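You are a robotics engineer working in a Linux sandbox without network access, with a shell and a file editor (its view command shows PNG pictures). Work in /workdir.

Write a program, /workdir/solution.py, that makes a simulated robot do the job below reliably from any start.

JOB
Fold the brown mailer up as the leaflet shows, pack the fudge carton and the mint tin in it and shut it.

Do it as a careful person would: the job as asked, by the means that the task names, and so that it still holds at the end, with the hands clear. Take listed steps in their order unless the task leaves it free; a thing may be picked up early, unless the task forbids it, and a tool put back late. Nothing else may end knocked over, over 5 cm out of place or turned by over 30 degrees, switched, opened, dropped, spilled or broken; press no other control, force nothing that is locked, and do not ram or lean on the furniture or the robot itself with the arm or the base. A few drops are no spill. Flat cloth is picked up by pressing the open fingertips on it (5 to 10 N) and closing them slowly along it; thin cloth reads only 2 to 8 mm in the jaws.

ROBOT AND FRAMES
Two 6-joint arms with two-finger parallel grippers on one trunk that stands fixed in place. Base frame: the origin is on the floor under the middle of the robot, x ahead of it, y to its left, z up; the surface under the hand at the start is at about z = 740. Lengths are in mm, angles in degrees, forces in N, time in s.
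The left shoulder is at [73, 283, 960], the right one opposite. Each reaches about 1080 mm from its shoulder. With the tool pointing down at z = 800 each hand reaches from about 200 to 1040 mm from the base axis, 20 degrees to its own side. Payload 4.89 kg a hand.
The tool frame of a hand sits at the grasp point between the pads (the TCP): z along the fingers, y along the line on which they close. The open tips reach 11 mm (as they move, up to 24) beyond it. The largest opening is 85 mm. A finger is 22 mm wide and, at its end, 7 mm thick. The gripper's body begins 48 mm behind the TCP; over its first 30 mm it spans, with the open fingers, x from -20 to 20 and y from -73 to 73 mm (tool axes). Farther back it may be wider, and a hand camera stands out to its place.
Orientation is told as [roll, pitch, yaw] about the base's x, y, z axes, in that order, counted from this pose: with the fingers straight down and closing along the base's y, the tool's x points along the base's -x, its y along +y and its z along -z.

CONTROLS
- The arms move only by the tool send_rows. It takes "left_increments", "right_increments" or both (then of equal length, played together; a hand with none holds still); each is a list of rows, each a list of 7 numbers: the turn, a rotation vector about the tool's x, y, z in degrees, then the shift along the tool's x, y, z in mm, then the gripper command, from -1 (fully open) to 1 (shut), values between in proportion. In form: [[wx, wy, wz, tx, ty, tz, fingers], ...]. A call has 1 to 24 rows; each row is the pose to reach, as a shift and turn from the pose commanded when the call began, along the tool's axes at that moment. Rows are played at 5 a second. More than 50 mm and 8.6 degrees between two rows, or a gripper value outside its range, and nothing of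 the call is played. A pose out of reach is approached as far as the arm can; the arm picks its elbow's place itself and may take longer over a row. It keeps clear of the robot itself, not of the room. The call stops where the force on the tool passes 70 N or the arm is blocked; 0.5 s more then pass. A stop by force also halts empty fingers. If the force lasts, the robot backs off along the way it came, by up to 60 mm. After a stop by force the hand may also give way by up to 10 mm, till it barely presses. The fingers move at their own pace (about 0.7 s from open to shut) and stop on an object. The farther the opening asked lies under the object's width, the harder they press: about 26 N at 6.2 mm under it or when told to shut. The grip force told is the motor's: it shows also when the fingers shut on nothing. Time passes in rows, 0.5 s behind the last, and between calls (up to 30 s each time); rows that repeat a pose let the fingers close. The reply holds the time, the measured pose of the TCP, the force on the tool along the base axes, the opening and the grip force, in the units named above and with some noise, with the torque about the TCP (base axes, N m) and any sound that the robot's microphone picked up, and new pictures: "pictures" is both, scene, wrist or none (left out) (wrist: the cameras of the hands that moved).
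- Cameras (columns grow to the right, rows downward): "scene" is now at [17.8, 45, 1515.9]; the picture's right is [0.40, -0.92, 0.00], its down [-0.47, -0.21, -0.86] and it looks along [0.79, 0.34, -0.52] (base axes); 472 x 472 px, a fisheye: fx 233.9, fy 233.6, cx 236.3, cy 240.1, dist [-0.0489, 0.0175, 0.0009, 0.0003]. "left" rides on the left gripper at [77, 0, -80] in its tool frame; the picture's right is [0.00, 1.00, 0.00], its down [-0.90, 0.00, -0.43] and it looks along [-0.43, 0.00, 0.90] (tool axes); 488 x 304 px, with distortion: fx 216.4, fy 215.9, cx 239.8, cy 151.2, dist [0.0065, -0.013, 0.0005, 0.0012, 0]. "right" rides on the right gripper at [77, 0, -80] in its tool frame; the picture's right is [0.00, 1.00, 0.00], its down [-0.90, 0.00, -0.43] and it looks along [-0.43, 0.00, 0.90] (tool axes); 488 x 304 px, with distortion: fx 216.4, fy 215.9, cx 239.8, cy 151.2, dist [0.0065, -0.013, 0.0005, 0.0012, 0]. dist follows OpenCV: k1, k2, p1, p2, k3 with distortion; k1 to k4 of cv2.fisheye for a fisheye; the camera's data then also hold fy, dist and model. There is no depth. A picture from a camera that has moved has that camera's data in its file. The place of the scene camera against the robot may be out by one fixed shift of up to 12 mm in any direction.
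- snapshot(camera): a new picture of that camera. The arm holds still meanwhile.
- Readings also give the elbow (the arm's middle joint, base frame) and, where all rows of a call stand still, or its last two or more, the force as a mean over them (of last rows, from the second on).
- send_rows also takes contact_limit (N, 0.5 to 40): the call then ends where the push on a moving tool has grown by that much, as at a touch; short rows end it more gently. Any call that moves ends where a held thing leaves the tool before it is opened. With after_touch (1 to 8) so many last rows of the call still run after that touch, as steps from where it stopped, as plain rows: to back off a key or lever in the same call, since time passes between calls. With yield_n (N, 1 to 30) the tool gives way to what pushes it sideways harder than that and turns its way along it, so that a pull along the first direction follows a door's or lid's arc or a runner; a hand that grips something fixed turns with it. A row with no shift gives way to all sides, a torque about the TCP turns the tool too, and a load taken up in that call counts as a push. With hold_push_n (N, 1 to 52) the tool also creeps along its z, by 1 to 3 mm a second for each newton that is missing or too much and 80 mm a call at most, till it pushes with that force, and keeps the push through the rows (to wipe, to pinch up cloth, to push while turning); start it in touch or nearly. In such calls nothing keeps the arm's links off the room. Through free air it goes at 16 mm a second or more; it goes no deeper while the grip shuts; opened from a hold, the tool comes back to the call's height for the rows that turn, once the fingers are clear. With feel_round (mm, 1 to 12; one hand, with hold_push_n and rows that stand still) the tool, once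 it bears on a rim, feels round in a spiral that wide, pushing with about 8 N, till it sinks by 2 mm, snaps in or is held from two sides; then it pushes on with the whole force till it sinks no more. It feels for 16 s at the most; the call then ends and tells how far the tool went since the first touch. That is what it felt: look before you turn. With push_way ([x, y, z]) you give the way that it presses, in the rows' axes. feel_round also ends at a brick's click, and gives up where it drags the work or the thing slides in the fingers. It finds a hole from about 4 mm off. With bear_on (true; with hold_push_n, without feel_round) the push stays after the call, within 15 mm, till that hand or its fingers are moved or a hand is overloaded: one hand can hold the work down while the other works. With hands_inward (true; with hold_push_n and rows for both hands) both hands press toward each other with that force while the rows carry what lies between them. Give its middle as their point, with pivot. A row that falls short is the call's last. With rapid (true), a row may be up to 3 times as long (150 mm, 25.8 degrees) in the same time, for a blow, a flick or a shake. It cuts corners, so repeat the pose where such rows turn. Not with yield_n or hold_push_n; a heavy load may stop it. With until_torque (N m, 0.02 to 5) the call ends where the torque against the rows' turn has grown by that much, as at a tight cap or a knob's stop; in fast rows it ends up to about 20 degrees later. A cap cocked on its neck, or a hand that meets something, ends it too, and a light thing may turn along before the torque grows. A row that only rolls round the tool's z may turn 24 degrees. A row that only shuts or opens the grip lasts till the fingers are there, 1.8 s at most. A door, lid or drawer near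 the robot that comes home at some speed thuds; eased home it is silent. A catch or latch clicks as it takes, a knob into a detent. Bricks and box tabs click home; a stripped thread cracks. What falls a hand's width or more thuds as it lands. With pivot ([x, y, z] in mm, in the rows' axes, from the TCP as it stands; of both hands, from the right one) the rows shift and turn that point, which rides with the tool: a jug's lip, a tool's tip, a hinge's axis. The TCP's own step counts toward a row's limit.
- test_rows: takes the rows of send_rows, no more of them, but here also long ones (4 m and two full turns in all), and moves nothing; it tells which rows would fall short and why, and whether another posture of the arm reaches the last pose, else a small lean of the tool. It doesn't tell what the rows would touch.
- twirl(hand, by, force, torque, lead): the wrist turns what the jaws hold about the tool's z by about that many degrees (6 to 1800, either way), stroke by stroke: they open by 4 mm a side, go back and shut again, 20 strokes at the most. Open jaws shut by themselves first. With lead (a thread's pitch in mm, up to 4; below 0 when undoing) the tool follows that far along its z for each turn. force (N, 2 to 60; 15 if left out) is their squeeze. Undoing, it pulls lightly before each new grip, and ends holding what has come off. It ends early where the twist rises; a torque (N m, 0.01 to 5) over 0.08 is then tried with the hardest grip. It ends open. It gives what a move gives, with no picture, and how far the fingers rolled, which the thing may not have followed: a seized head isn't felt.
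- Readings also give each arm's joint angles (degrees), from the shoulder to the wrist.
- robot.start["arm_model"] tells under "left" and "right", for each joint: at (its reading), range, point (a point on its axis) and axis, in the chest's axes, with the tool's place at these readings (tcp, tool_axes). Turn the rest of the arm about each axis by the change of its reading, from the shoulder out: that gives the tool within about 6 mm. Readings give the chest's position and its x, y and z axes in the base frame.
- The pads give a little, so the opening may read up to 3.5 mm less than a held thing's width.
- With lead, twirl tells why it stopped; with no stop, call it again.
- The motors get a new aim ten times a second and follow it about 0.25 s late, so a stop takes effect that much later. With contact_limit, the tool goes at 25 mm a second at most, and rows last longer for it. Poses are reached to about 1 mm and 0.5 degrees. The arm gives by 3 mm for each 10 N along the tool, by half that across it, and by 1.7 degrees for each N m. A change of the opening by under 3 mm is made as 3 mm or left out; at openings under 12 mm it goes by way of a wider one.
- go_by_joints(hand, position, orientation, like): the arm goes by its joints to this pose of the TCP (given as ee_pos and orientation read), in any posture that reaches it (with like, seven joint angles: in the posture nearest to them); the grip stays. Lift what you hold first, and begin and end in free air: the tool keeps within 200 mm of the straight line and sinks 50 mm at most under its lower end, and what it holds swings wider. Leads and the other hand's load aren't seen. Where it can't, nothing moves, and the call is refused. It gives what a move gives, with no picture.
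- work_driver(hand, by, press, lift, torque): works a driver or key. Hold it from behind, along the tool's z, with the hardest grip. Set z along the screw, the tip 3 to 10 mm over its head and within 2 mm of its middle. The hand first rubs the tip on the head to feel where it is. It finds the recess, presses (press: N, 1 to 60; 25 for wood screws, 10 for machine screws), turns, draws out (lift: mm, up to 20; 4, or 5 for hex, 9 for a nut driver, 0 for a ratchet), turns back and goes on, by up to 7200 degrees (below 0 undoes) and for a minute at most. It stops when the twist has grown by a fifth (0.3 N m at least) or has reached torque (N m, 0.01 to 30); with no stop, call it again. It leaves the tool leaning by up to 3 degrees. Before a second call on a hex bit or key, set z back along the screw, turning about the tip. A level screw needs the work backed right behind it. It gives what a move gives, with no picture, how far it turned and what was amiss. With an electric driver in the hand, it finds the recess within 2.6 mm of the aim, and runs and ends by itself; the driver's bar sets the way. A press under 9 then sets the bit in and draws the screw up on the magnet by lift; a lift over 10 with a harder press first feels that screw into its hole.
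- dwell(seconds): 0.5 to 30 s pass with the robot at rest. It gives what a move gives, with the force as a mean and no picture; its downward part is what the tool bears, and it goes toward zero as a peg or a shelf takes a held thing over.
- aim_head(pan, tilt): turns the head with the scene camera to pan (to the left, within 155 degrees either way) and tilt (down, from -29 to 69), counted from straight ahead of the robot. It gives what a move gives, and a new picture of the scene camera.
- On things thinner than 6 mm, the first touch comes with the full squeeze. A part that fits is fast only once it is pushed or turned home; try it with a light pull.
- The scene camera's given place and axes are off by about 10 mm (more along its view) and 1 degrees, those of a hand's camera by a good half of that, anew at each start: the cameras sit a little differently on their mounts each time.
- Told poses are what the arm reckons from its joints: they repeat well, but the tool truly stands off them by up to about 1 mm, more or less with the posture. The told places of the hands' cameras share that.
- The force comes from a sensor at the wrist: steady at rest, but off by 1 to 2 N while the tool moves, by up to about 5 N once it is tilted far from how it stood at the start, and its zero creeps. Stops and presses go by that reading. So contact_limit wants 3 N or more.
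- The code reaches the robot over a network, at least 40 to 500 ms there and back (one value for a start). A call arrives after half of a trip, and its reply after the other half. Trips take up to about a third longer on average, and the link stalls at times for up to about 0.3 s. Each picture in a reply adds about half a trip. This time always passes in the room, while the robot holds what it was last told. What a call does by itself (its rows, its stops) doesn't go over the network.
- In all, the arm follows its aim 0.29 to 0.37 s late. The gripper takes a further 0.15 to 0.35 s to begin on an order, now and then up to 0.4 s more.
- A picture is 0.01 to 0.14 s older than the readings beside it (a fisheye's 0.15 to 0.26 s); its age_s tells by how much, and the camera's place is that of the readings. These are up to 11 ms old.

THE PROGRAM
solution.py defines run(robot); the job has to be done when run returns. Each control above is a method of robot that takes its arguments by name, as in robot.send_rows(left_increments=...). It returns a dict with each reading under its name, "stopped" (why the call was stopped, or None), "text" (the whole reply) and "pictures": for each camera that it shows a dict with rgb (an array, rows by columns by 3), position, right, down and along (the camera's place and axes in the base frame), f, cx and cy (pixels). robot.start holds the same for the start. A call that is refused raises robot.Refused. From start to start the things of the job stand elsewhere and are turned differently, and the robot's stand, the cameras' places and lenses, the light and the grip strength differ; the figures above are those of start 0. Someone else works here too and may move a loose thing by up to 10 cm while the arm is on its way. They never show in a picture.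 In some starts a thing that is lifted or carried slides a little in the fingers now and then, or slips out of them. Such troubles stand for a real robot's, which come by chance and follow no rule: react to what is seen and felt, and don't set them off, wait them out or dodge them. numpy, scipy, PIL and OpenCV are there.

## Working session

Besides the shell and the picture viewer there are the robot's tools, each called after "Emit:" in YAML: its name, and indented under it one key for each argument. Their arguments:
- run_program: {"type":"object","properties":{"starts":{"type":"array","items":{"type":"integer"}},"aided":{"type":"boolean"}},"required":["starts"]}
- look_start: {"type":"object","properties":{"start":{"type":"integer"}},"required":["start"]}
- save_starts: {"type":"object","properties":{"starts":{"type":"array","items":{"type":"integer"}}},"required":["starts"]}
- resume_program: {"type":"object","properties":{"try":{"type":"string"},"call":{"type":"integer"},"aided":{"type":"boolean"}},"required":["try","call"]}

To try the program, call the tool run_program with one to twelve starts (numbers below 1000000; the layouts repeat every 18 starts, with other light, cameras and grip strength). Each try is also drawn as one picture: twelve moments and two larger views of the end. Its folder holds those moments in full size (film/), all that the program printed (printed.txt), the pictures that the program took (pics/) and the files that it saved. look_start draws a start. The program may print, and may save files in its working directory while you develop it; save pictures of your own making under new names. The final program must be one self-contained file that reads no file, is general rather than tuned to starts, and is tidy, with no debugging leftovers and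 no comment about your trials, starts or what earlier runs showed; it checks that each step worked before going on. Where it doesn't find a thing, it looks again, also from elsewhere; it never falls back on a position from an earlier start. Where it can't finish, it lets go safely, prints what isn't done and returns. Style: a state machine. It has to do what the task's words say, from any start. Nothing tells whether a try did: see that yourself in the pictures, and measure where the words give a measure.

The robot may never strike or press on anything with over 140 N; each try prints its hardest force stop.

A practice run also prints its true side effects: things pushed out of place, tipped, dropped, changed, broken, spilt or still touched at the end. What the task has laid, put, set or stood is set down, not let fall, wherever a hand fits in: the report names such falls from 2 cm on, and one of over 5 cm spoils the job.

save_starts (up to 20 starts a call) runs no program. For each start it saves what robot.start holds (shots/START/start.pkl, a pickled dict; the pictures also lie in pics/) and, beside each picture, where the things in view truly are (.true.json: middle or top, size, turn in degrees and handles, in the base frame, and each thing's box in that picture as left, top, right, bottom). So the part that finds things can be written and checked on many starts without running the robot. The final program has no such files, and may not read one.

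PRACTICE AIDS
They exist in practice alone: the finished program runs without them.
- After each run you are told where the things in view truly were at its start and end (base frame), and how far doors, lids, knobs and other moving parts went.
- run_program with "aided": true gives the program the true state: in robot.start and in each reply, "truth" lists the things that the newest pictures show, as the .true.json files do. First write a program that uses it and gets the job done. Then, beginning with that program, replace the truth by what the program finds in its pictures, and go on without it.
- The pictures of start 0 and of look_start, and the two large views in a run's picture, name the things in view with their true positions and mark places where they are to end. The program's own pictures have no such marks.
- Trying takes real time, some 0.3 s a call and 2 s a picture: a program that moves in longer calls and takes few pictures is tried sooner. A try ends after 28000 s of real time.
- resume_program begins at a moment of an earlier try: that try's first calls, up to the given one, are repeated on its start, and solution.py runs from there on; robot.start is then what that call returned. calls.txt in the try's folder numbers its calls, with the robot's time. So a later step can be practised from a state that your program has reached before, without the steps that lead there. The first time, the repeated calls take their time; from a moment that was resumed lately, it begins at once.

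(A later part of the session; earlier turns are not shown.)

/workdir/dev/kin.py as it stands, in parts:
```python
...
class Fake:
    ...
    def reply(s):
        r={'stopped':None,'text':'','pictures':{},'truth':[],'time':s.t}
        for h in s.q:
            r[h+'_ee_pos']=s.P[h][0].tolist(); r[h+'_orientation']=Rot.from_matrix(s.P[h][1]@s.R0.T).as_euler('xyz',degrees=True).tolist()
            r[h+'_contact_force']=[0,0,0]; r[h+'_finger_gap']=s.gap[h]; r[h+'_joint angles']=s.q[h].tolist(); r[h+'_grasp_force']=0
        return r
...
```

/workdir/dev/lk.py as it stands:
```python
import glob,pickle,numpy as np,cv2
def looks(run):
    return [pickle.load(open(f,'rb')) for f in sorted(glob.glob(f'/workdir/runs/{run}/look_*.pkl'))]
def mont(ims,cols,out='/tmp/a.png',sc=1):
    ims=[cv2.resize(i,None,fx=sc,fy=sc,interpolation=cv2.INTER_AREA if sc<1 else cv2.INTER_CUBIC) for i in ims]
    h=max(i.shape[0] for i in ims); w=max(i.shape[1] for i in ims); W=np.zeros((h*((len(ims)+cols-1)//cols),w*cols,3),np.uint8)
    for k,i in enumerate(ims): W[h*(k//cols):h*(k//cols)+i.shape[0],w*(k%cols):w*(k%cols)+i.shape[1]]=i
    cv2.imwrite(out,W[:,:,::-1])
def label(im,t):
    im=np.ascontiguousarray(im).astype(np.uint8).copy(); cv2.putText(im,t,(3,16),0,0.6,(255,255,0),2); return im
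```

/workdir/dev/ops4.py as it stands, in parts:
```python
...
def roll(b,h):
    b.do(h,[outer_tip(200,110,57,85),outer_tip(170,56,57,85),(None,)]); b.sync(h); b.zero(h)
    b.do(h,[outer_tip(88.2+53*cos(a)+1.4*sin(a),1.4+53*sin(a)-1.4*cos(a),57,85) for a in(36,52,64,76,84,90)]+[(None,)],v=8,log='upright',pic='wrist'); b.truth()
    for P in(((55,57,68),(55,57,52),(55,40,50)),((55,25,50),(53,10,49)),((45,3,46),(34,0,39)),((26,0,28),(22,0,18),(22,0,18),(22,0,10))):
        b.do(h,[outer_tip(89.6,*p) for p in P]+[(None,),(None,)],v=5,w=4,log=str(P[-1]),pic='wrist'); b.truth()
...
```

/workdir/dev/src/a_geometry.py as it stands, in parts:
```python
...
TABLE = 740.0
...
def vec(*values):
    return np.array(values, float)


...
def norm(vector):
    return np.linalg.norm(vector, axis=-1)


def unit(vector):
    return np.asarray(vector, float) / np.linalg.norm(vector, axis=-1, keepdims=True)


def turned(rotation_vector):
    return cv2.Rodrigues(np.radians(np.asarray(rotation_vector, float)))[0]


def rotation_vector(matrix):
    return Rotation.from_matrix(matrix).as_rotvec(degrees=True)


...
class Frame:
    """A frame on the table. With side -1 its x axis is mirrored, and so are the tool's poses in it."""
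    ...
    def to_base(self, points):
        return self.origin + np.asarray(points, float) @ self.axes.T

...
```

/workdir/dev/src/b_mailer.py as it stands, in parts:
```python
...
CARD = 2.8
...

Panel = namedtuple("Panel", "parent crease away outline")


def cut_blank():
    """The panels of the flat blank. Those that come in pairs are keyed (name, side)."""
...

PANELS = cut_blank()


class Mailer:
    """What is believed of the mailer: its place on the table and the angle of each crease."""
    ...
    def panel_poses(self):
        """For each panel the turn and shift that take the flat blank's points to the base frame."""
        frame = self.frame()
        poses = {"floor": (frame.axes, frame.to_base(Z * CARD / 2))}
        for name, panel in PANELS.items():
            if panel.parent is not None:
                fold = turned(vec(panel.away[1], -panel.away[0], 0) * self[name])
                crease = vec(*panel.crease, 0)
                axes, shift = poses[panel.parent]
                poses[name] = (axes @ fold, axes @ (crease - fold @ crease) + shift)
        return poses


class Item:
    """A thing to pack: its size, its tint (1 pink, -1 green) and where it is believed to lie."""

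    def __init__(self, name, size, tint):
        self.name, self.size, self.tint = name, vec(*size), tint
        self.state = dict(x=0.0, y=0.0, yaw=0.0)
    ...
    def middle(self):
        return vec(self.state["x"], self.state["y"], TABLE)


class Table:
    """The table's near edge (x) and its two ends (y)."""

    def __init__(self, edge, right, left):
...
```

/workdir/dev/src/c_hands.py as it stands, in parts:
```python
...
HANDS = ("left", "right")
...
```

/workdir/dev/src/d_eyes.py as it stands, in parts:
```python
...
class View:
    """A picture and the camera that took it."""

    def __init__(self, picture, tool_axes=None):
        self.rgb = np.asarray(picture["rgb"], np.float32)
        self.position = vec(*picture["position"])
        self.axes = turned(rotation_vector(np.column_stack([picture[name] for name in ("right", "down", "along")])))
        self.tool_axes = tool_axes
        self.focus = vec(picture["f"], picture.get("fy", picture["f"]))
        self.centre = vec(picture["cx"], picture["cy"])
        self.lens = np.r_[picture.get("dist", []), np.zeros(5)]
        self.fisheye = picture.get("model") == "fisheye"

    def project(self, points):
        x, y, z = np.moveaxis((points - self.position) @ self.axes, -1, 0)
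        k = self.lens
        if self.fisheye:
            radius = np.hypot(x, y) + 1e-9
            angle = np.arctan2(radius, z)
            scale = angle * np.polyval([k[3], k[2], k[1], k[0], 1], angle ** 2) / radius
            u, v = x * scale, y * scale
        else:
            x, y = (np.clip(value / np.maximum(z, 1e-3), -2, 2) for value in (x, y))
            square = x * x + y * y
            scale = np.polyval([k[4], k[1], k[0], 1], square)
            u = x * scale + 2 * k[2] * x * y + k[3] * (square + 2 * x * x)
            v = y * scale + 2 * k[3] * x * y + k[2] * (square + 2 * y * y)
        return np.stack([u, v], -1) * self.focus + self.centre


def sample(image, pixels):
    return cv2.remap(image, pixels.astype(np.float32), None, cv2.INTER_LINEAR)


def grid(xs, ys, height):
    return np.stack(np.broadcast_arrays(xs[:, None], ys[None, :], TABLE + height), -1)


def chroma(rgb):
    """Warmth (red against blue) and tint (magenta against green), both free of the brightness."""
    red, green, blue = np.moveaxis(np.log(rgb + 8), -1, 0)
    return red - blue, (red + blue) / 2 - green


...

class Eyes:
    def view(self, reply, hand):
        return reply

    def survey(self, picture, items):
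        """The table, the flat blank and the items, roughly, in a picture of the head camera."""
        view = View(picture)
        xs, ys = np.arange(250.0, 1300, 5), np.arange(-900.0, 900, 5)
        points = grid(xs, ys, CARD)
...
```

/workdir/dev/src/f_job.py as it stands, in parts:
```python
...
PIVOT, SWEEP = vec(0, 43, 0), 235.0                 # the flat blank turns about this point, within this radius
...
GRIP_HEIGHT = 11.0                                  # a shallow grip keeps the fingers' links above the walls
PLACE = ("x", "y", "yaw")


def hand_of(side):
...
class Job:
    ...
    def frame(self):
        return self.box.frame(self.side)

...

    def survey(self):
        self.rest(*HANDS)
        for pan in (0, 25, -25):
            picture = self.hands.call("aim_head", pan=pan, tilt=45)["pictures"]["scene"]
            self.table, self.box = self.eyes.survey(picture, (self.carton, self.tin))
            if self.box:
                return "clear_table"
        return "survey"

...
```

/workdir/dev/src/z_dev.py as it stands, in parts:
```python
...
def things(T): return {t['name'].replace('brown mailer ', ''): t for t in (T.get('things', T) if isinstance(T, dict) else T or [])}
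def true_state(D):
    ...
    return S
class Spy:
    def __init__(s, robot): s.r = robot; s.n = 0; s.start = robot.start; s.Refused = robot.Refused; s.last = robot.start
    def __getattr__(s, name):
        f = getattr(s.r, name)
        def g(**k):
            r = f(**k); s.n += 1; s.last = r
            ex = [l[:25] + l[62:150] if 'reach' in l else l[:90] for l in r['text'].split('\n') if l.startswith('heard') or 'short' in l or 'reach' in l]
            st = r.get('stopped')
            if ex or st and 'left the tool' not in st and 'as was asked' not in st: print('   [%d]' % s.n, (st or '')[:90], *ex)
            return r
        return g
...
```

View /tmp/a.png

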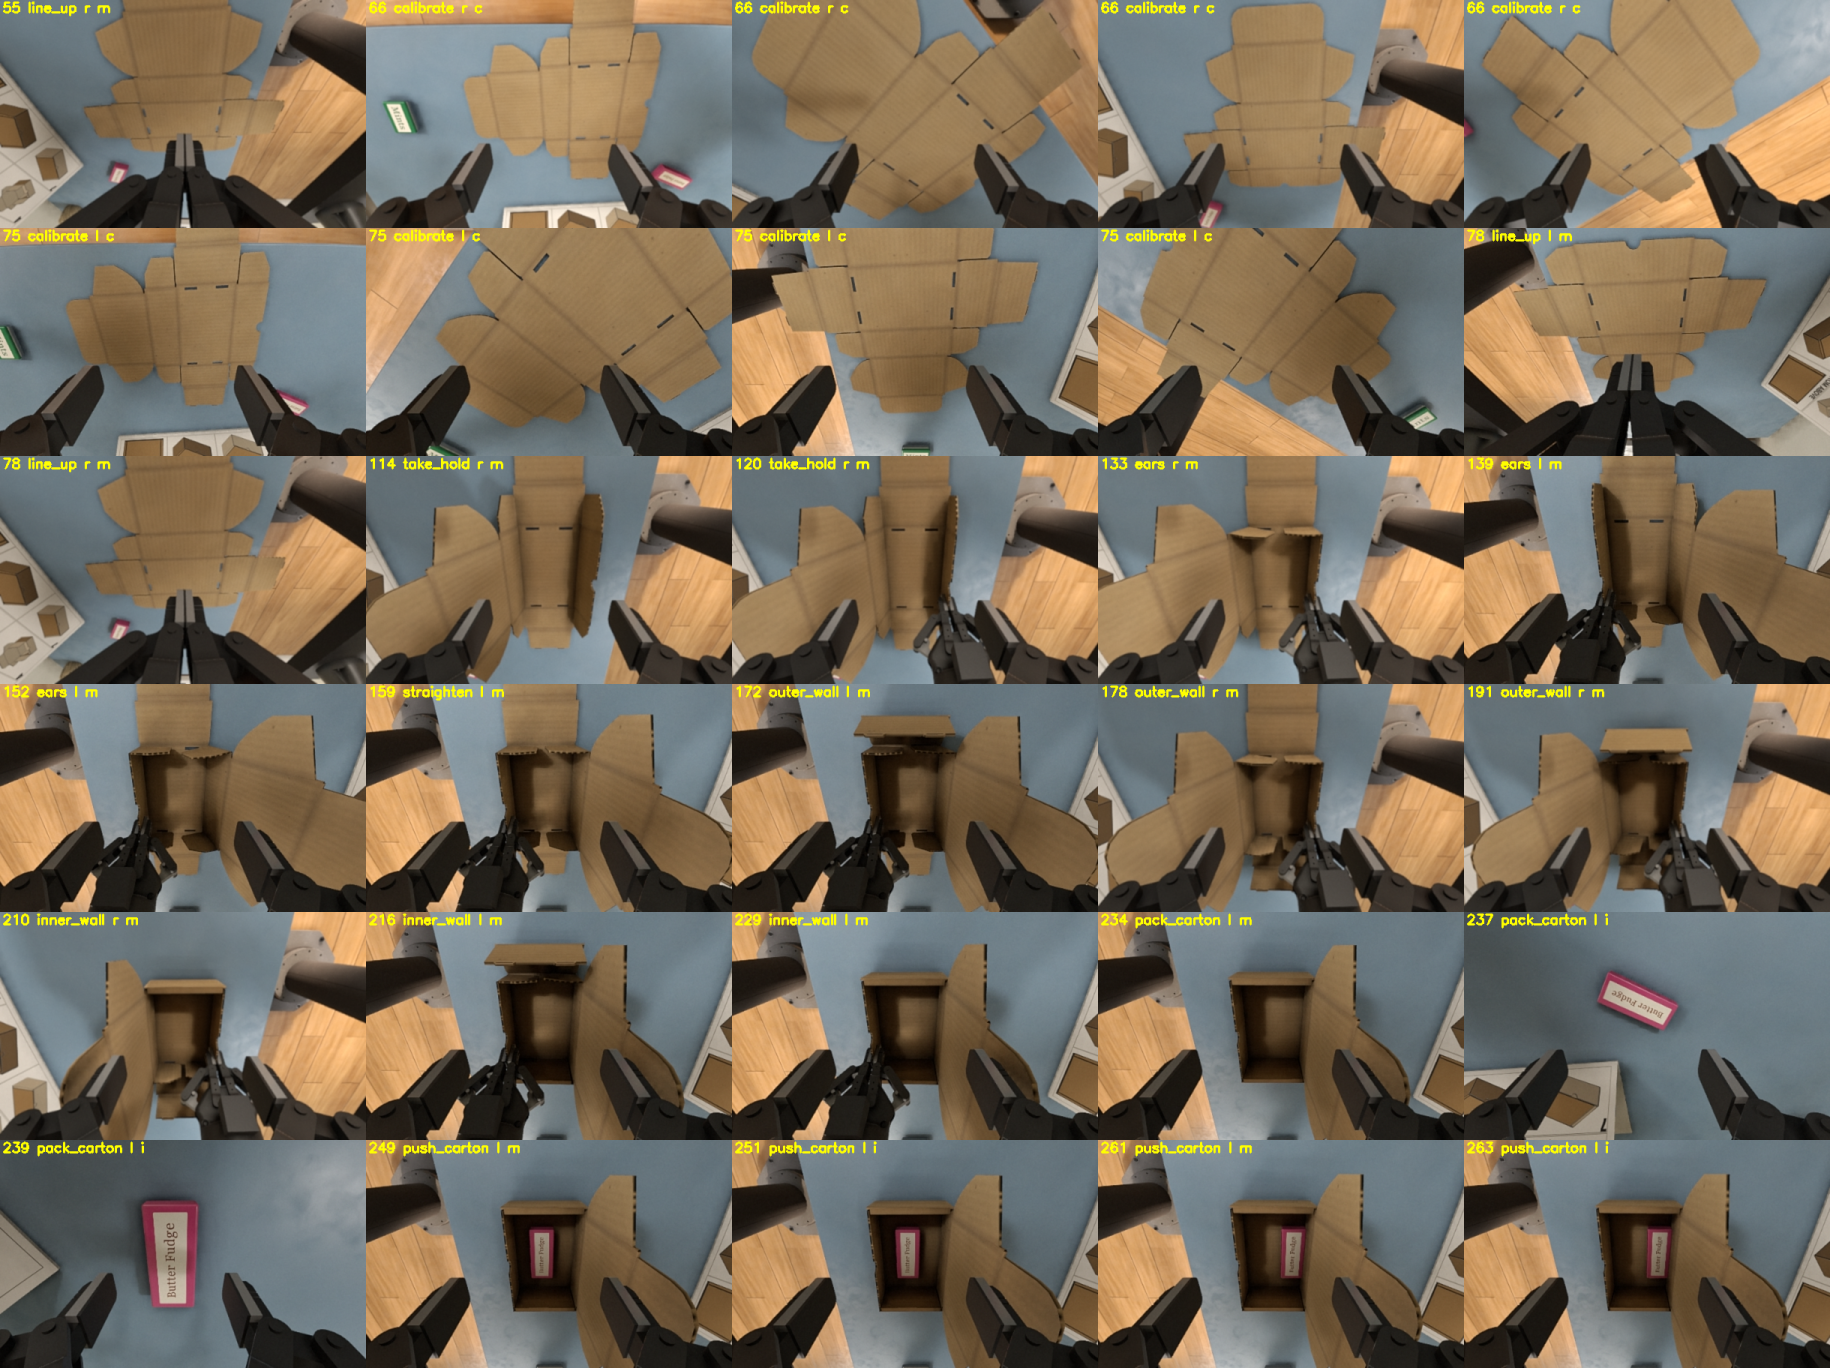

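View /tmp/b.png

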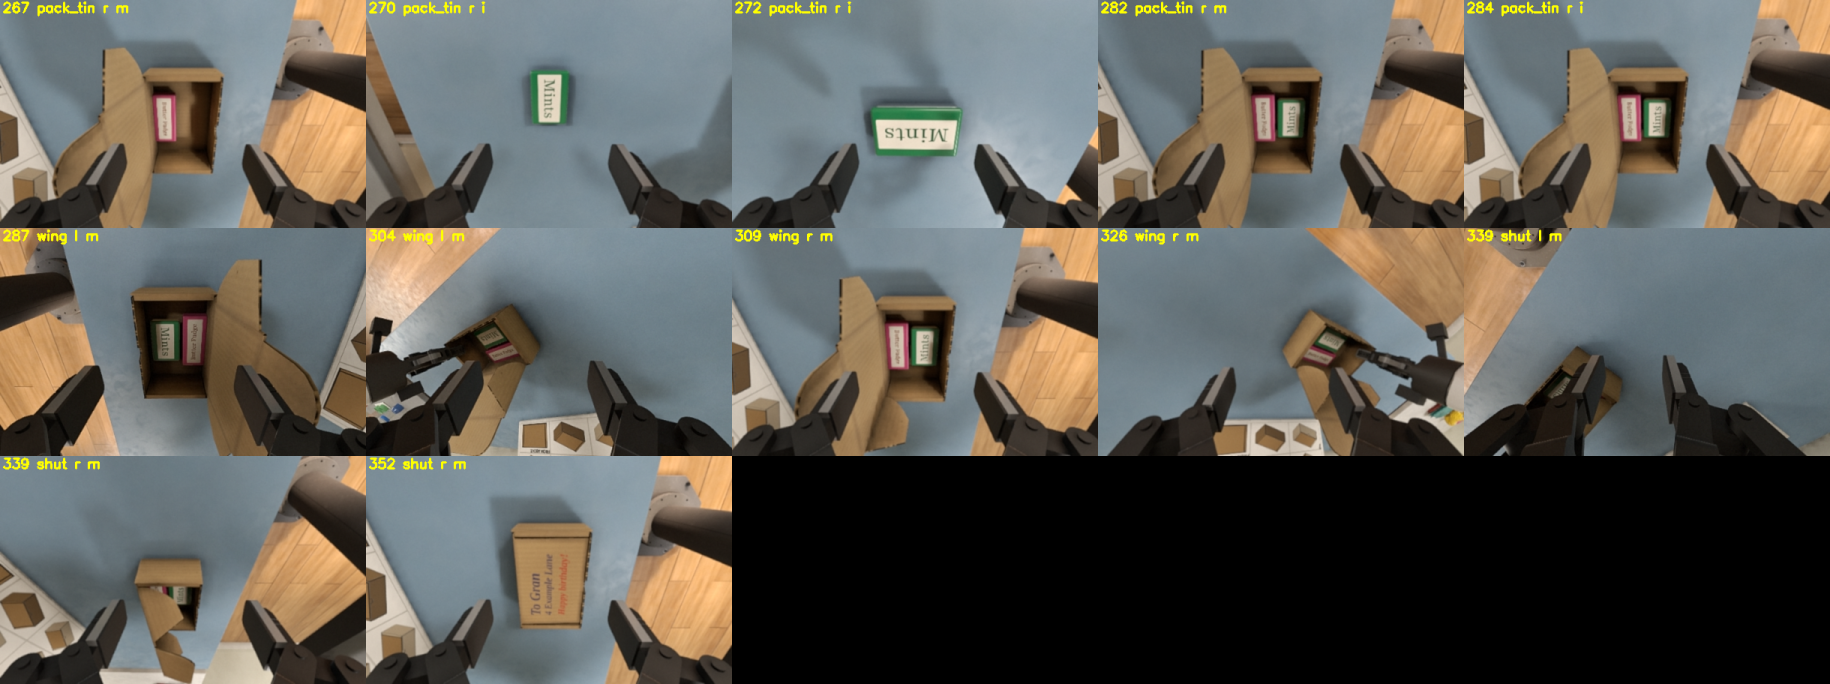

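```bash
cd /workdir/dev; python3 - <<'E'
p='src/b_mailer.py'; s=open(p).read()
s=s.replace('''PANELS = cut_blank()

''','''def rim(outline):
    """Points along an outline, some 6 mm apart."""
    corners = np.column_stack([outline, np.zeros(len(outline))])
    return np.vstack([np.linspace(a, b, max(1, round(norm(b - a) / 6)), endpoint=False)
                      for a, b in zip(corners, np.roll(corners, -1, 0))])


PANELS = cut_blank()
RIMS = {name: rim(panel.outline) for name, panel in PANELS.items()}

''')
s=s.replace('''        return poses

''','''        return poses

    def slabs(self):
        """For each panel the rims of its two faces, in the base frame."""
        return [(RIMS[name] + vec(-1, 1)[:, None, None] * Z * CARD / 2) @ axes.T + shift
                for name, (axes, shift) in self.panel_poses().items()]

''')
s=s.replace('''        return vec(self.state["x"], self.state["y"], TABLE)
''','''        return vec(self.state["x"], self.state["y"], TABLE)

    def slabs(self):
        outline = rim(self.size[:2] / 2 * [(1, 1), (-1, 1), (-1, -1), (1, -1)]) + Z * self.foot
        return [Frame(**self.state).to_base([outline, outline + Z * self.size[2]])]
''')
open(p,'w').write(s)

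p='src/d_eyes.py'; s=open(p).read()
s=s.replace('''    def __init__(self, picture, tool_axes=None):
        self.rgb = np.asarray(picture["rgb"], np.float32)
        self.position = vec(*picture["position"])
        self.axes = turned(rotation_vector(np.column_stack([picture[name] for name in ("right", "down", "along")])))
        self.tool_axes = tool_axes
''','''    def __init__(self, picture, mount=None):
        self.rgb = np.asarray(picture["rgb"], np.float32)
        self.position = vec(*picture["position"])
        self.axes = turned(rotation_vector(np.column_stack([picture[name] for name in ("right", "down", "along")])))
        self.mount = mount or dict.fromkeys(range(6), 0.0)      # the camera's shift and turn against its told pose
''')
s=s.replace('''        x, y, z = np.moveaxis((points - self.position) @ self.axes, -1, 0)
''','''        mount = vec(*self.mount.values())
        x, y, z = np.moveaxis(((points - self.position) @ self.axes - mount[:3]) @ turned(mount[3:]), -1, 0)
''')
a=s.index("class Eyes:"); b=s.index("    def survey(")
s=s[:a]+'''def disc(radius):
    return cv2.getStructuringElement(cv2.MORPH_ELLIPSE, (2 * radius + 1,) * 2)


def hull(mask):
    filled = np.zeros(mask.shape, np.uint8)
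    if mask.any():
        cv2.fillConvexPoly(filled, cv2.convexHull(cv2.findNonZero(mask.astype(np.uint8))), 1)
    return filled > 0


class Sight:
    """What a view tells of one thing: which pixels are the thing, which are not, and a signal that rises
    where its outline is crossed outward."""

    def __init__(self, view, thing, inside, outside, signal):
        self.view, self.thing, self.inside, self.outside, self.signal = view, thing, inside, outside, signal
        self.evidence = inside.astype(np.float32) - outside

    def projected(self):
        slabs = self.thing.slabs()
        ends = np.cumsum([slab.shape[1] for slab in slabs])[:-1]
        return np.split(self.view.project(np.concatenate(slabs, 1)), ends, 1)

    def silhouette(self):
        mask = np.zeros(self.inside.shape, np.uint8)
        for slab in self.projected():
            cv2.fillConvexPoly(mask, cv2.convexHull(np.round(slab.reshape(-1, 2) * 16).astype(np.int32)), 1, shift=4)
        return mask

    def overlap(self):
        return float((self.evidence * self.silhouette()).sum())

    def misfit(self):
        """The pixels that contradict the model, as a share of those that bear it out."""
        mask = self.silhouette()
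        _, labels = cv2.connectedComponents(cv2.morphologyEx(self.inside.astype(np.uint8), cv2.MORPH_OPEN, disc(1)))
        joined = np.isin(labels, labels[mask > 0]) & (labels > 0)
        wrong = (self.outside & (cv2.erode(mask, disc(3)) > 0)) | (joined & (cv2.dilate(mask, disc(3)) == 0))
        return (wrong.sum() + 5) / max((self.inside & (mask > 0)).sum(), 1)

    def match(self, radius):
        """Pair the model's outline with edges in the picture; gives a function that tells the gaps in pixels."""
        slabs = self.projected()
        normals = []
        for slab in slabs:
            middle = slab.mean(0)
            normal = unit((np.roll(middle, -1, 0) - middle) @ [[0, 1], [-1, 0]] + 1e-9)
            normals.append(normal * np.sign(((middle - middle.mean(0)) * normal).sum(1))[:, None])
        normals, faces = np.vstack(normals), np.concatenate(slabs, 1)
        face, index = (faces * normals).sum(2).argmax(0), np.arange(len(normals))
        steps = np.arange(-radius - 3, radius + 3.1, 0.5)
        probes = faces[face, index, None] + normals[:, None] * steps[:, None]
        free = sample(self.silhouette().astype(np.float32), probes)[:, (steps >= 2) & (steps <= 4)].max(1) < 0.3
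        signal, evidence = sample(self.signal, probes), sample(self.evidence, probes)
        rise = (signal[:, 7:-5] - signal[:, 5:-7]).clip(0)
        valid = (evidence[:, :-12] > 0.5) & (evidence[:, 12:] < -0.5)
        best = (rise * valid).argmax(1)
        weights = rise ** 2 * (np.abs(np.arange(rise.shape[1]) - best[:, None]) <= 3)
        offsets = weights @ steps[6:-6] / (weights.sum(1) + 1e-9)
        index = index[free & valid[index, best]]
        face, normals = face[index], normals[index]
        edges = (faces[face, index] * normals).sum(1) + offsets[index]
        return lambda: (np.concatenate(self.projected(), 1)[face, index] * normals).sum(1) - edges


def table_colours(view):
    """The warmth and tint of each pixel against the table's, and which pixels show the table."""
    rgb = cv2.GaussianBlur(view.rgb, (0, 0), 0.7)
    warmth, tint = chroma(rgb)
    bright = rgb[..., 2] > 0.5 * np.percentile(rgb[..., 2], 90)
    cool = bright & (warmth <= np.percentile(warmth[bright], 40))
    warmth, tint = warmth - np.median(warmth[cool]), tint - np.median(tint[cool])
    blue = (np.abs(warmth) < 0.16) & (np.abs(tint) < 0.07) & (rgb[..., 2] > 0.35 * np.median(rgb[cool, 2]))
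    return warmth, tint, blue


def sight_of_mailer(view, box):
    """The floor beyond the table has the card's colour, so card counts only within the table's outline."""
    warmth, tint, blue = table_colours(view)
    table = hull(cv2.morphologyEx(blue.astype(np.uint8), cv2.MORPH_OPEN, disc(4)))
    card = table & (warmth > 0.45) & (np.abs(tint) < 0.15)
    red, _, signal = np.moveaxis(view.rgb, -1, 0)
    if card.any():
        signal = signal - red * signal[card].sum() / red[card].sum()
    return Sight(view, box, card, blue, np.ascontiguousarray(signal))


def climb(sights, unknowns, steps):
    """Coarse search: change one unknown at a time while the overlap grows."""
    start = [values[key] for values, key, _ in unknowns]

    def merit():
        strayed = sum(abs(values[key] - old) / scale for (values, key, scale), old in zip(unknowns, start))
        return sum(sight.overlap() for sight in sights) - 4 * strayed

    best = merit()
    for step in steps:
        for _ in range(8):
            before = best
            for values, key, scale in unknowns:
                for change in (step * scale, -step * scale):
                    values[key] += change
                    score = merit()
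                    if score > best:
                        best = score
                        break
                    values[key] -= change
            if best == before:
                break


def refine(sights, unknowns, radii):
    """Fine fit: least squares on the gaps between outline and edges. Gives the number of edges that fit."""
    start, scales = vec(*(values[key] for values, key, _ in unknowns)), vec(*(scale for *_, scale in unknowns))
    for radius in radii:
        matches = [sight.match(radius) for sight in sights]
        gaps, slopes = np.concatenate([match() for match in matches]), []
        for values, key, scale in unknowns:
            values[key] += 0.1 * scale
            slopes.append((np.concatenate([match() for match in matches]) - gaps) / 0.1)
            values[key] -= 0.1 * scale
        slopes = np.array(slopes)
        weighted = slopes / (1 + (3 * gaps / radius) ** 2)
        strayed = (vec(*(values[key] for values, key, _ in unknowns)) - start) / scales
        change = np.linalg.solve(weighted @ slopes.T + 0.1 * np.eye(len(start)), -weighted @ gaps - 0.1 * strayed)
        for (values, key, scale), amount in zip(unknowns, change):
            values[key] += scale * np.clip(amount, -8, 8)
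    return (np.abs(gaps) < 1.5).sum()


def unknowns_of(thing, keys):
    """Each unknown is a dict, a key in it and the change that moves the outline by about a millimetre."""
    return [(thing.state, key, 0.4 if key == "yaw" else 1.0) for key in keys]


class Eyes:
    def __init__(self):
        self.mounts = {hand: dict.fromkeys(range(6), 0.0) for hand in HANDS}

    def view(self, reply, hand):
        return View(reply["pictures"][hand], self.mounts[hand])

    def calibrate(self, views, box):
        """Fit the mount of the camera that took these views, together with the flat blank's place."""
        sights, place = [sight_of_mailer(view, box) for view in views], unknowns_of(box, PLACE)
        climb(sights, place, (16, 6))
        mount = [(views[0].mount, key, 1.0 if key < 3 else 0.2) for key in range(6)]
        edges = refine(sights, place + mount, (12, 10, 8, 6, 4, 3, 2, 2, 2))
        return edges > 300 and max(sight.misfit() for sight in sights) < 0.05

    def fit_mailer(self, views, box, free):
        """Fit these parts of the mailer's state. False, with the state kept, if the views don't bear it out."""
        before, unknowns = dict(box.state), unknowns_of(box, free)
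        sights = [sight_of_mailer(view, box) for view in views]
        climb(sights, unknowns, (24, 10, 4))
        self.edges = refine(sights, unknowns, (6, 5, 4, 3, 2, 2))
        self.sights, self.misfit = sights, max(sight.misfit() for sight in sights)
        return True

'''+s[b:]
open(p,'w').write(s)
p='src/f_job.py'; s=open(p).read()
s=s.replace('PLACE = ("x", "y", "yaw")\n','')
open(p,'w').write(s)
p='src/b_mailer.py'; s=open(p).read()
s=s.replace('''
Panel = namedtuple''','''PLACE = ("x", "y", "yaw")

Panel = namedtuple''')
open(p,'w').write(s)
E
cat >> lk.py <<'E'
def load():
    src=''.join(open(f).read() for f in sorted(glob.glob('/workdir/dev/src/[a-f]_*.py')))
    z=open('/workdir/dev/src/z_dev.py').read(); z=z[:z.index('class Spy')]
    G={}; exec(compile(src+z,'src','exec'),G); return G
def overlay(sight,t='',ev=False,sc=2):
    im=sight.view.rgb.copy()
    if ev: im=im*.6+100*np.dstack([sight.inside,0*sight.inside,sight.outside])
    im=cv2.resize(im.astype(np.uint8),None,fx=sc,fy=sc,interpolation=cv2.INTER_CUBIC)
    m=np.zeros(im.shape[:2],np.uint8)
    for s in sight.projected(): cv2.fillConvexPoly(m,cv2.convexHull(np.round(((s.reshape(-1,2)+.5)*sc-.5)*16).astype(np.int32)),1,shift=4)
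    im[(m>0)&(cv2.erode(m,np.ones((3,3)))==0)]=(0,255,0)
    return label(im,t)
RUNS=['039_start0','042_start16','042_start9','042_start15','045_start2','045_start7']
E
cat > tc.py <<'E'
from lk import *; import time,pickle,sys
globals().update(load()); M={}; ims=[]
for run in RUNS:
    eyes=Eyes()
    for l in looks(run):
        if l['kind']!='calibrate': continue
        S=true_state(l['truth']); box=Mailer(S['x']+5,S['y']-4,S['yaw']+1); t=time.time()
        views=[eyes.view(*r) for r in l['replies']]; ok=eyes.calibrate(views,box)
        sights=[sight_of_mailer(v,box) for v in views]; g=[s.match(3)() for s in sights]
        print(run,l['replies'][0][1][0],ok,vec(*views[0].mount.values()).round(2),'place',box.place().round(1),box.place()-vec(S['x'],S['y'],S['yaw']),[len(x) for x in g],[round(float(np.sqrt(np.mean(x**2))),2) for x in g],round(np.mean(np.concatenate(g)),2),[round(float(s.misfit()),3) for s in sights],'%.1fs'%(time.time()-t))
        if run==RUNS[2]: ims+=[overlay(s,ev=i%2) for i,s in enumerate(sights)]
    M[run]=eyes.mounts
M['041_start0']=M['039_start0']; pickle.dump(M,open('mounts.pkl','wb')); mont(ims[:4],2)
E
python3 tc.py
```

```text
039_start0 r True [-3.3 -4.6 -7.1 -0.5  0.7 -0.2] place [663.4  60.2 178.2] [-0.6  1.2  0.5] [206, 157, 192, 182] [1.02, 1.07, 0.94, 1.08] 0.06 [0.002, 0.004, 0.006, 0.014] 0.4s
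039_start0 l True [ 6.8 -5.8  7.4 -0.1  0.6 -0.5] place [664.4  59.8 177.7] [ 0.4  0.8 -0. ] [210, 172, 201, 146] [0.99, 1.24, 1.16, 1.3] 0.09 [0.002, 0.016, 0.003, 0.024] 0.4s
042_start16 r True [ 2.9  0.4  4.5  0.6  0.6 -0.1] place [765.2 -48.4  -2.2] [0.2 0.6 0.6] [213, 143, 214, 147] [0.97, 1.17, 1.12, 1.22] 0.09 [0.002, 0.008, 0.003, 0.034] 0.4s
042_start16 l True [  0.7   1.9 -11.9   0.8  -0.1   0.1] place [764.9 -50.   -3.1] [-0.1 -1.  -0.3] [199, 162, 190, 180] [1.04, 1.09, 0.94, 1.03] 0.09 [0.002, 0.005, 0.006, 0.011] 0.4s
042_start9 r True [-5.4 -1.8  6.9 -0.5  0.6 -0.9] place [583.3  51.5 179.2] [-0.7  1.5  0.9] [217, 155, 180, 184] [1.02, 1.03, 0.97, 1.12] -0.01 [0.003, 0.024, 0.005, 0.002] 0.4s
042_start9 l True [ 1.2  8.5 -8.5  0.1  0.2 -0.4] place [584.   50.5 178.5] [-0.   0.5  0.3] [198, 159, 204, 149] [0.96, 1.28, 1.16, 1.28] 0.06 [0.002, 0.005, 0.021, 0.012] 0.4s
042_start15 r True [ 6.1 -0.4  5.4 -0.2  0.1  0.1] place [754.3 -51.1   6.3] [ 1.3 -1.1  0.6] [195, 127, 173, 123] [0.89, 1.11, 1.1, 1.31] 0.05 [0.003, 0.018, 0.003, 0.005] 0.4s
042_start15 l True [ 9.5  1.6  3.  -0.5 -0.  -0.1] place [752.6 -51.1   5.6] [-0.4 -1.1 -0.2] [189, 133, 160, 148] [0.96, 1.12, 0.93, 1.17] 0.0 [0.003, 0.003, 0.006, 0.011] 0.4s
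045_start2 r False [-0.2  5.9 -5.9  0.7  0.3  0.2] place [699.8 -50.4   2.1] [ 0.8 -1.4 -0.1] [191, 156, 207, 121] [0.95, 1.16, 1.15, 1.32] 0.1 [0.002, 0.014, 0.069, 0.175] 0.4s
045_start2 l False [ 2.3 -3.2 -5.5 -0.2 -0.6  0.7] place [698.3 -51.2   1.4] [-0.7 -2.2 -0.9] [188, 144, 177, 160] [1.02, 1.03, 0.94, 1.05] 0.15 [0.003, 0.127, 0.06, 0.017] 0.4s
045_start7 r True [-3.9  1.3 -2.2 -0.  -0.2 -0.9] place [ 612.6   45.8 -176.5] [-0.4  0.8  0.6] [201, 151, 190, 174] [1.01, 1.05, 0.92, 1.04] 0.07 [0.002, 0.014, 0.006, 0.015] 0.4s
045_start7 l True [ 5.3  9.3 11.7 -0.6  0.5 -0.2] place [ 612.9   46.2 -176.9] [-0.1  1.2  0.3] [204, 149, 171, 139] [1.07, 1.25, 1.16, 1.34] 0.07 [0.009, 0.007, 0.03, 0.035] 0.4s
```

View /tmp/a.png

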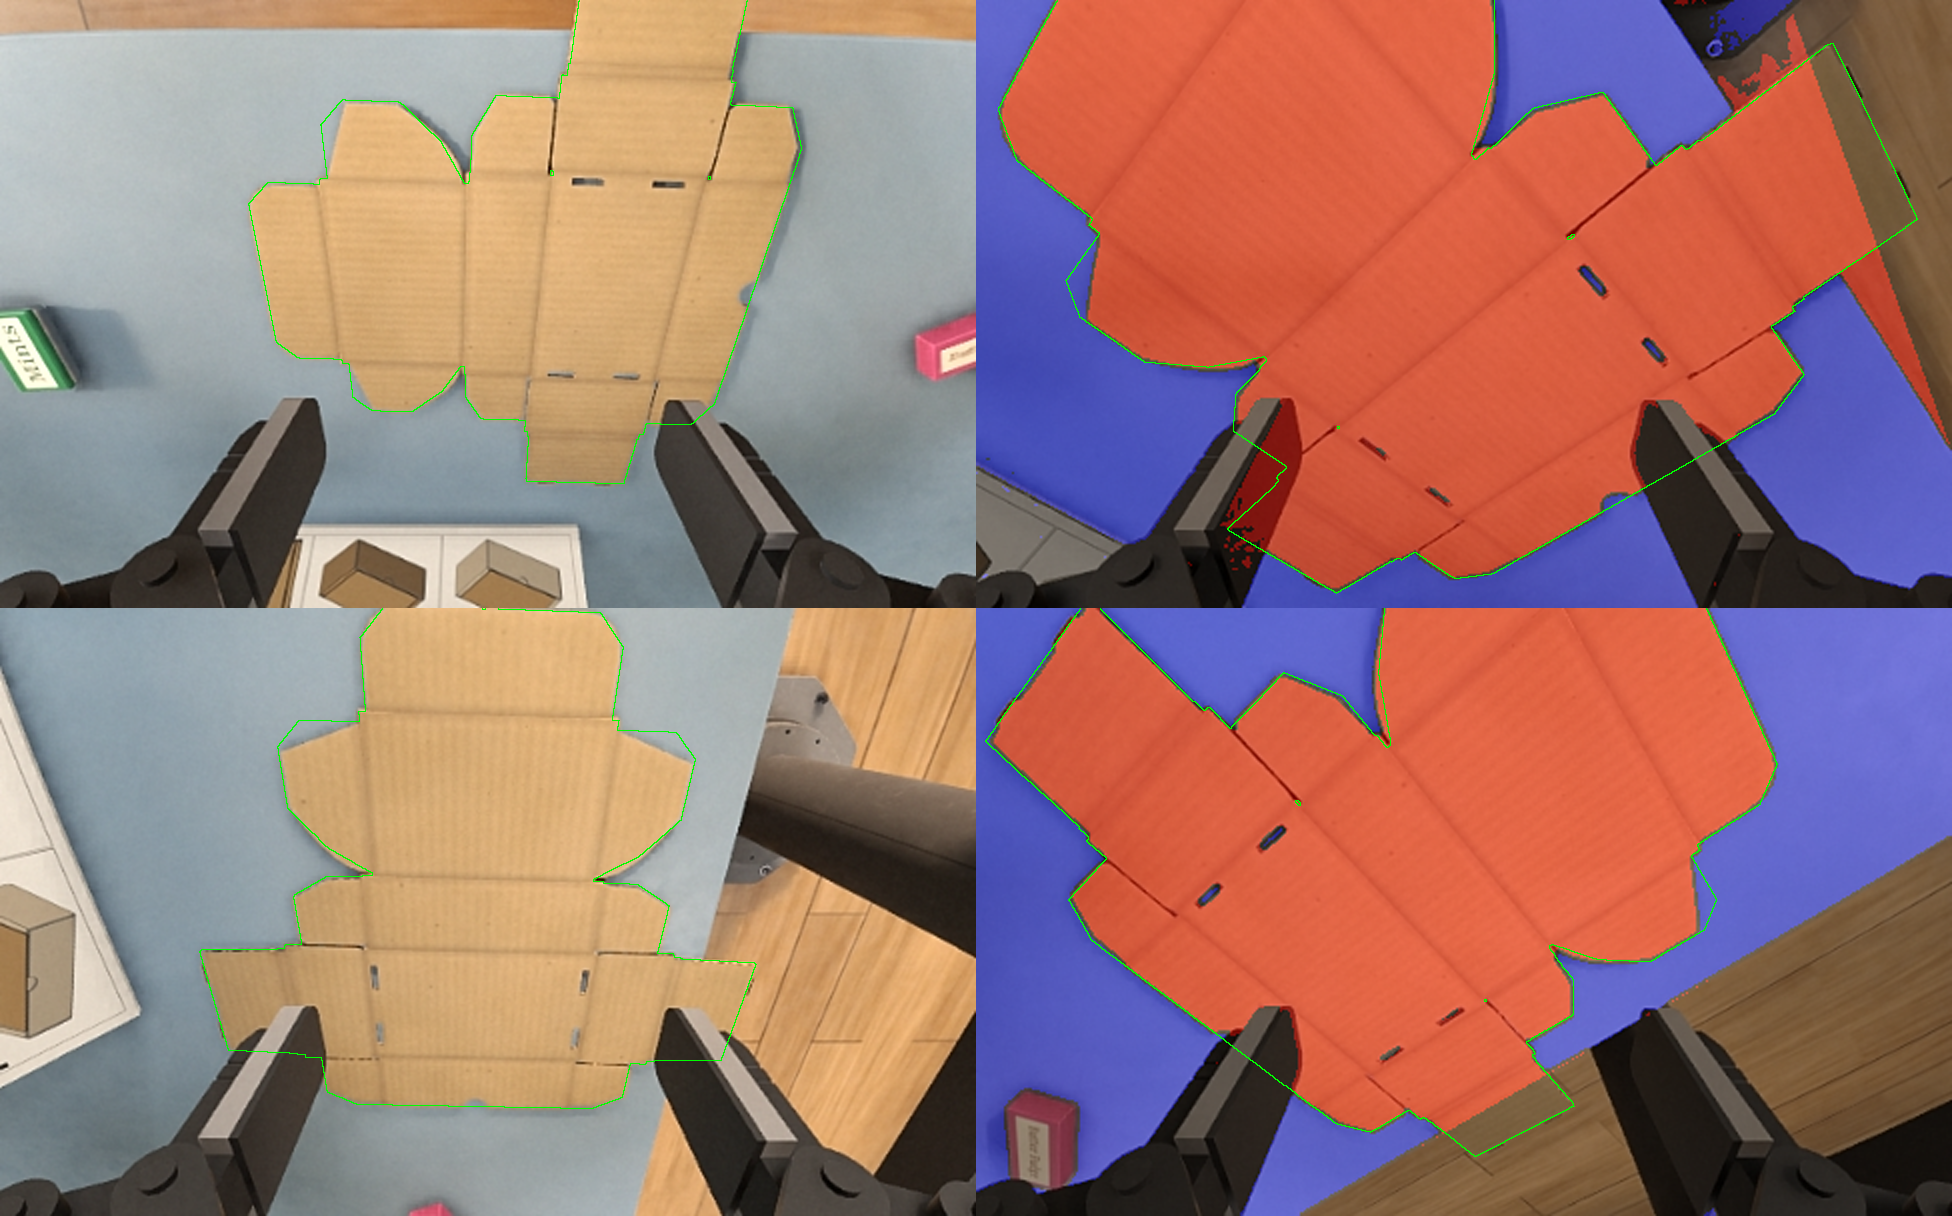

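```bash
cd /workdir/dev; cat > tr.py <<'E'
from lk import *; import time,pickle,sys
globals().update(load()); xs=np.arange(-222,222.01,.25); ys=np.arange(-122,282,.25); acc=0; W=0; pic=0
for run in RUNS:
    eyes=Eyes(); L=looks(run)
    for l in L:
        if l['kind']!='calibrate': continue
        S=true_state(l['truth']); box=Mailer(S['x'],S['y'],S['yaw'])
        views=[eyes.view(*r) for r in l['replies']]; ok=eyes.calibrate(views,box)
        P=box.frame().to_base(grid(xs,ys,2.0)-Z*740)
        for v in views:
            s=sight_of_mailer(v,box); uv=v.project(P); w=1e7/norm(P-v.position)**3
            known=cv2.morphologyEx(((s.inside&(v.rgb[...,0]>90))|s.outside).astype(np.uint8),cv2.MORPH_CLOSE,disc(2)); known=cv2.erode(known,disc(2))
            w=w*sample(known.astype(np.float32),uv)
            ref=cv2.GaussianBlur(s.signal*s.outside,(0,0),6)/(cv2.GaussianBlur(s.outside.astype(np.float32),(0,0),6)+1e-3)
            acc=acc+w*np.clip(sample(s.signal/np.maximum(ref,15),uv),-.2,1.2); W=W+w; pic=pic+w[...,None]*sample(v.rgb,uv)
    # table edge
    xe=np.arange(300,800,1.); ye=np.arange(-350,350,10.); E=[]
    for l in L:
        if l['kind']=='calibrate':
            for r in l['replies']:
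                v=eyes.view(*r); s=sight_of_mailer(v,box); uv=v.project(grid(xe,ye,0)); b=sample(s.outside.astype(np.float32),uv)>.5; wm=sample((table_colours(v)[0]>.45).astype(np.float32),uv)>.5
                E+=[xe[i] for j in range(len(ye)) for i in [np.argmax(b[:,j]&np.roll(wm[:,j],12))] if i>12]
    sv=L[0]; tb,bx=RealSurvey=Eyes().survey(sv['picture'],[Item('a',(95,40,18),1)]); S=true_state(things(list(sv['truth'].values())))
    print(run,'edge',np.percentile(E,[15,30,50]),'est',tb.edge,'blank err',(bx.frame().to_base(PIVOT)-Frame(S['x'],S['y'],S['yaw']).to_base(PIVOT))[:2],tb.right,tb.left)
A=(acc+acc[::-1])/(W+W[::-1]+1e-9); pic=(pic+pic[::-1])/(W+W[::-1]+1e-9)[...,None]; np.save('/tmp/A.npy',A)
h=len(xs)//2; m=(A[h:]<.5).astype(np.uint8); c=max(cv2.findContours(m,cv2.RETR_EXTERNAL,cv2.CHAIN_APPROX_NONE)[0],key=len)
print([(float(p[1]/4),float(ys[p[0]])) for p in cv2.approxPolyDP(c,3,True)[:,0]])
im=np.ascontiguousarray(pic[h:].astype(np.uint8))
for p in PANELS.values(): cv2.polylines(im,[np.int32([((y+122)*4,x*4) for x,y in p.outline])],True,(0,255,0))
mont([im],1)
E
python3 tr.py
```

```text
039_start0 edge [511. 512. 513.] est 518.0 blank err [ -0.7 -10.8] -635.0 620.0
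042_start16 edge [609. 612. 613.] est 633.0 blank err [ 21. -10.] -655.0 625.0
042_start9 edge [412. 412. 414.] est 438.0 blank err [17.3  5.3] -685.0 600.0
042_start15 edge [612.  613.  613.5] est 598.0 blank err [-19.  18.] -555.0 710.0
045_start2 edge [561.  562.  562.5] est 558.0 blank err [-4.  8.] -615.0 640.0
045_start7 edge [462. 463. 465.] est 468.0 blank err [-8. -1.] -595.0 695.0
[(13.5, -112.5), (82.0, -112.75), (89.5, -110.25), (111.75, -108.25), (131.25, -97.25), (135.0, -93.5), (135.25, -63.25), (134.0, -57.25), (135.25, -55.75), (146.5, -55.0), (149.5, -52.0), (152.75, -51.0), (209.25, -48.25), (211.25, -46.0), (211.75, -40.5), (214.5, -34.5), (214.5, -21.25), (212.0, -16.0), (211.5, 16.0), (214.0, 21.5), (214.25, 33.25), (211.5, 40.25), (210.25, 47.5), (208.25, 49.25), (199.5, 50.5), (151.25, 52.5), (146.0, 56.75), (134.5, 57.5), (133.5, 60.0), (135.0, 66.25), (135.0, 93.5), (133.75, 96.5), (110.0, 110.25), (90.0, 112.0), (85.25, 114.75), (86.0, 117.5), (99.0, 125.0), (110.0, 135.5), (125.0, 157.0), (127.25, 162.25), (127.25, 192.25), (123.25, 196.25), (79.25, 212.25), (77.75, 217.5), (73.5, 221.0), (72.75, 250.25), (71.0, 257.75), (64.25, 266.5), (58.75, 269.75), (51.75, 271.25), (0.0, 271.25), (0.0, -102.0), (6.0, -103.75), (10.25, -110.5)]
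```

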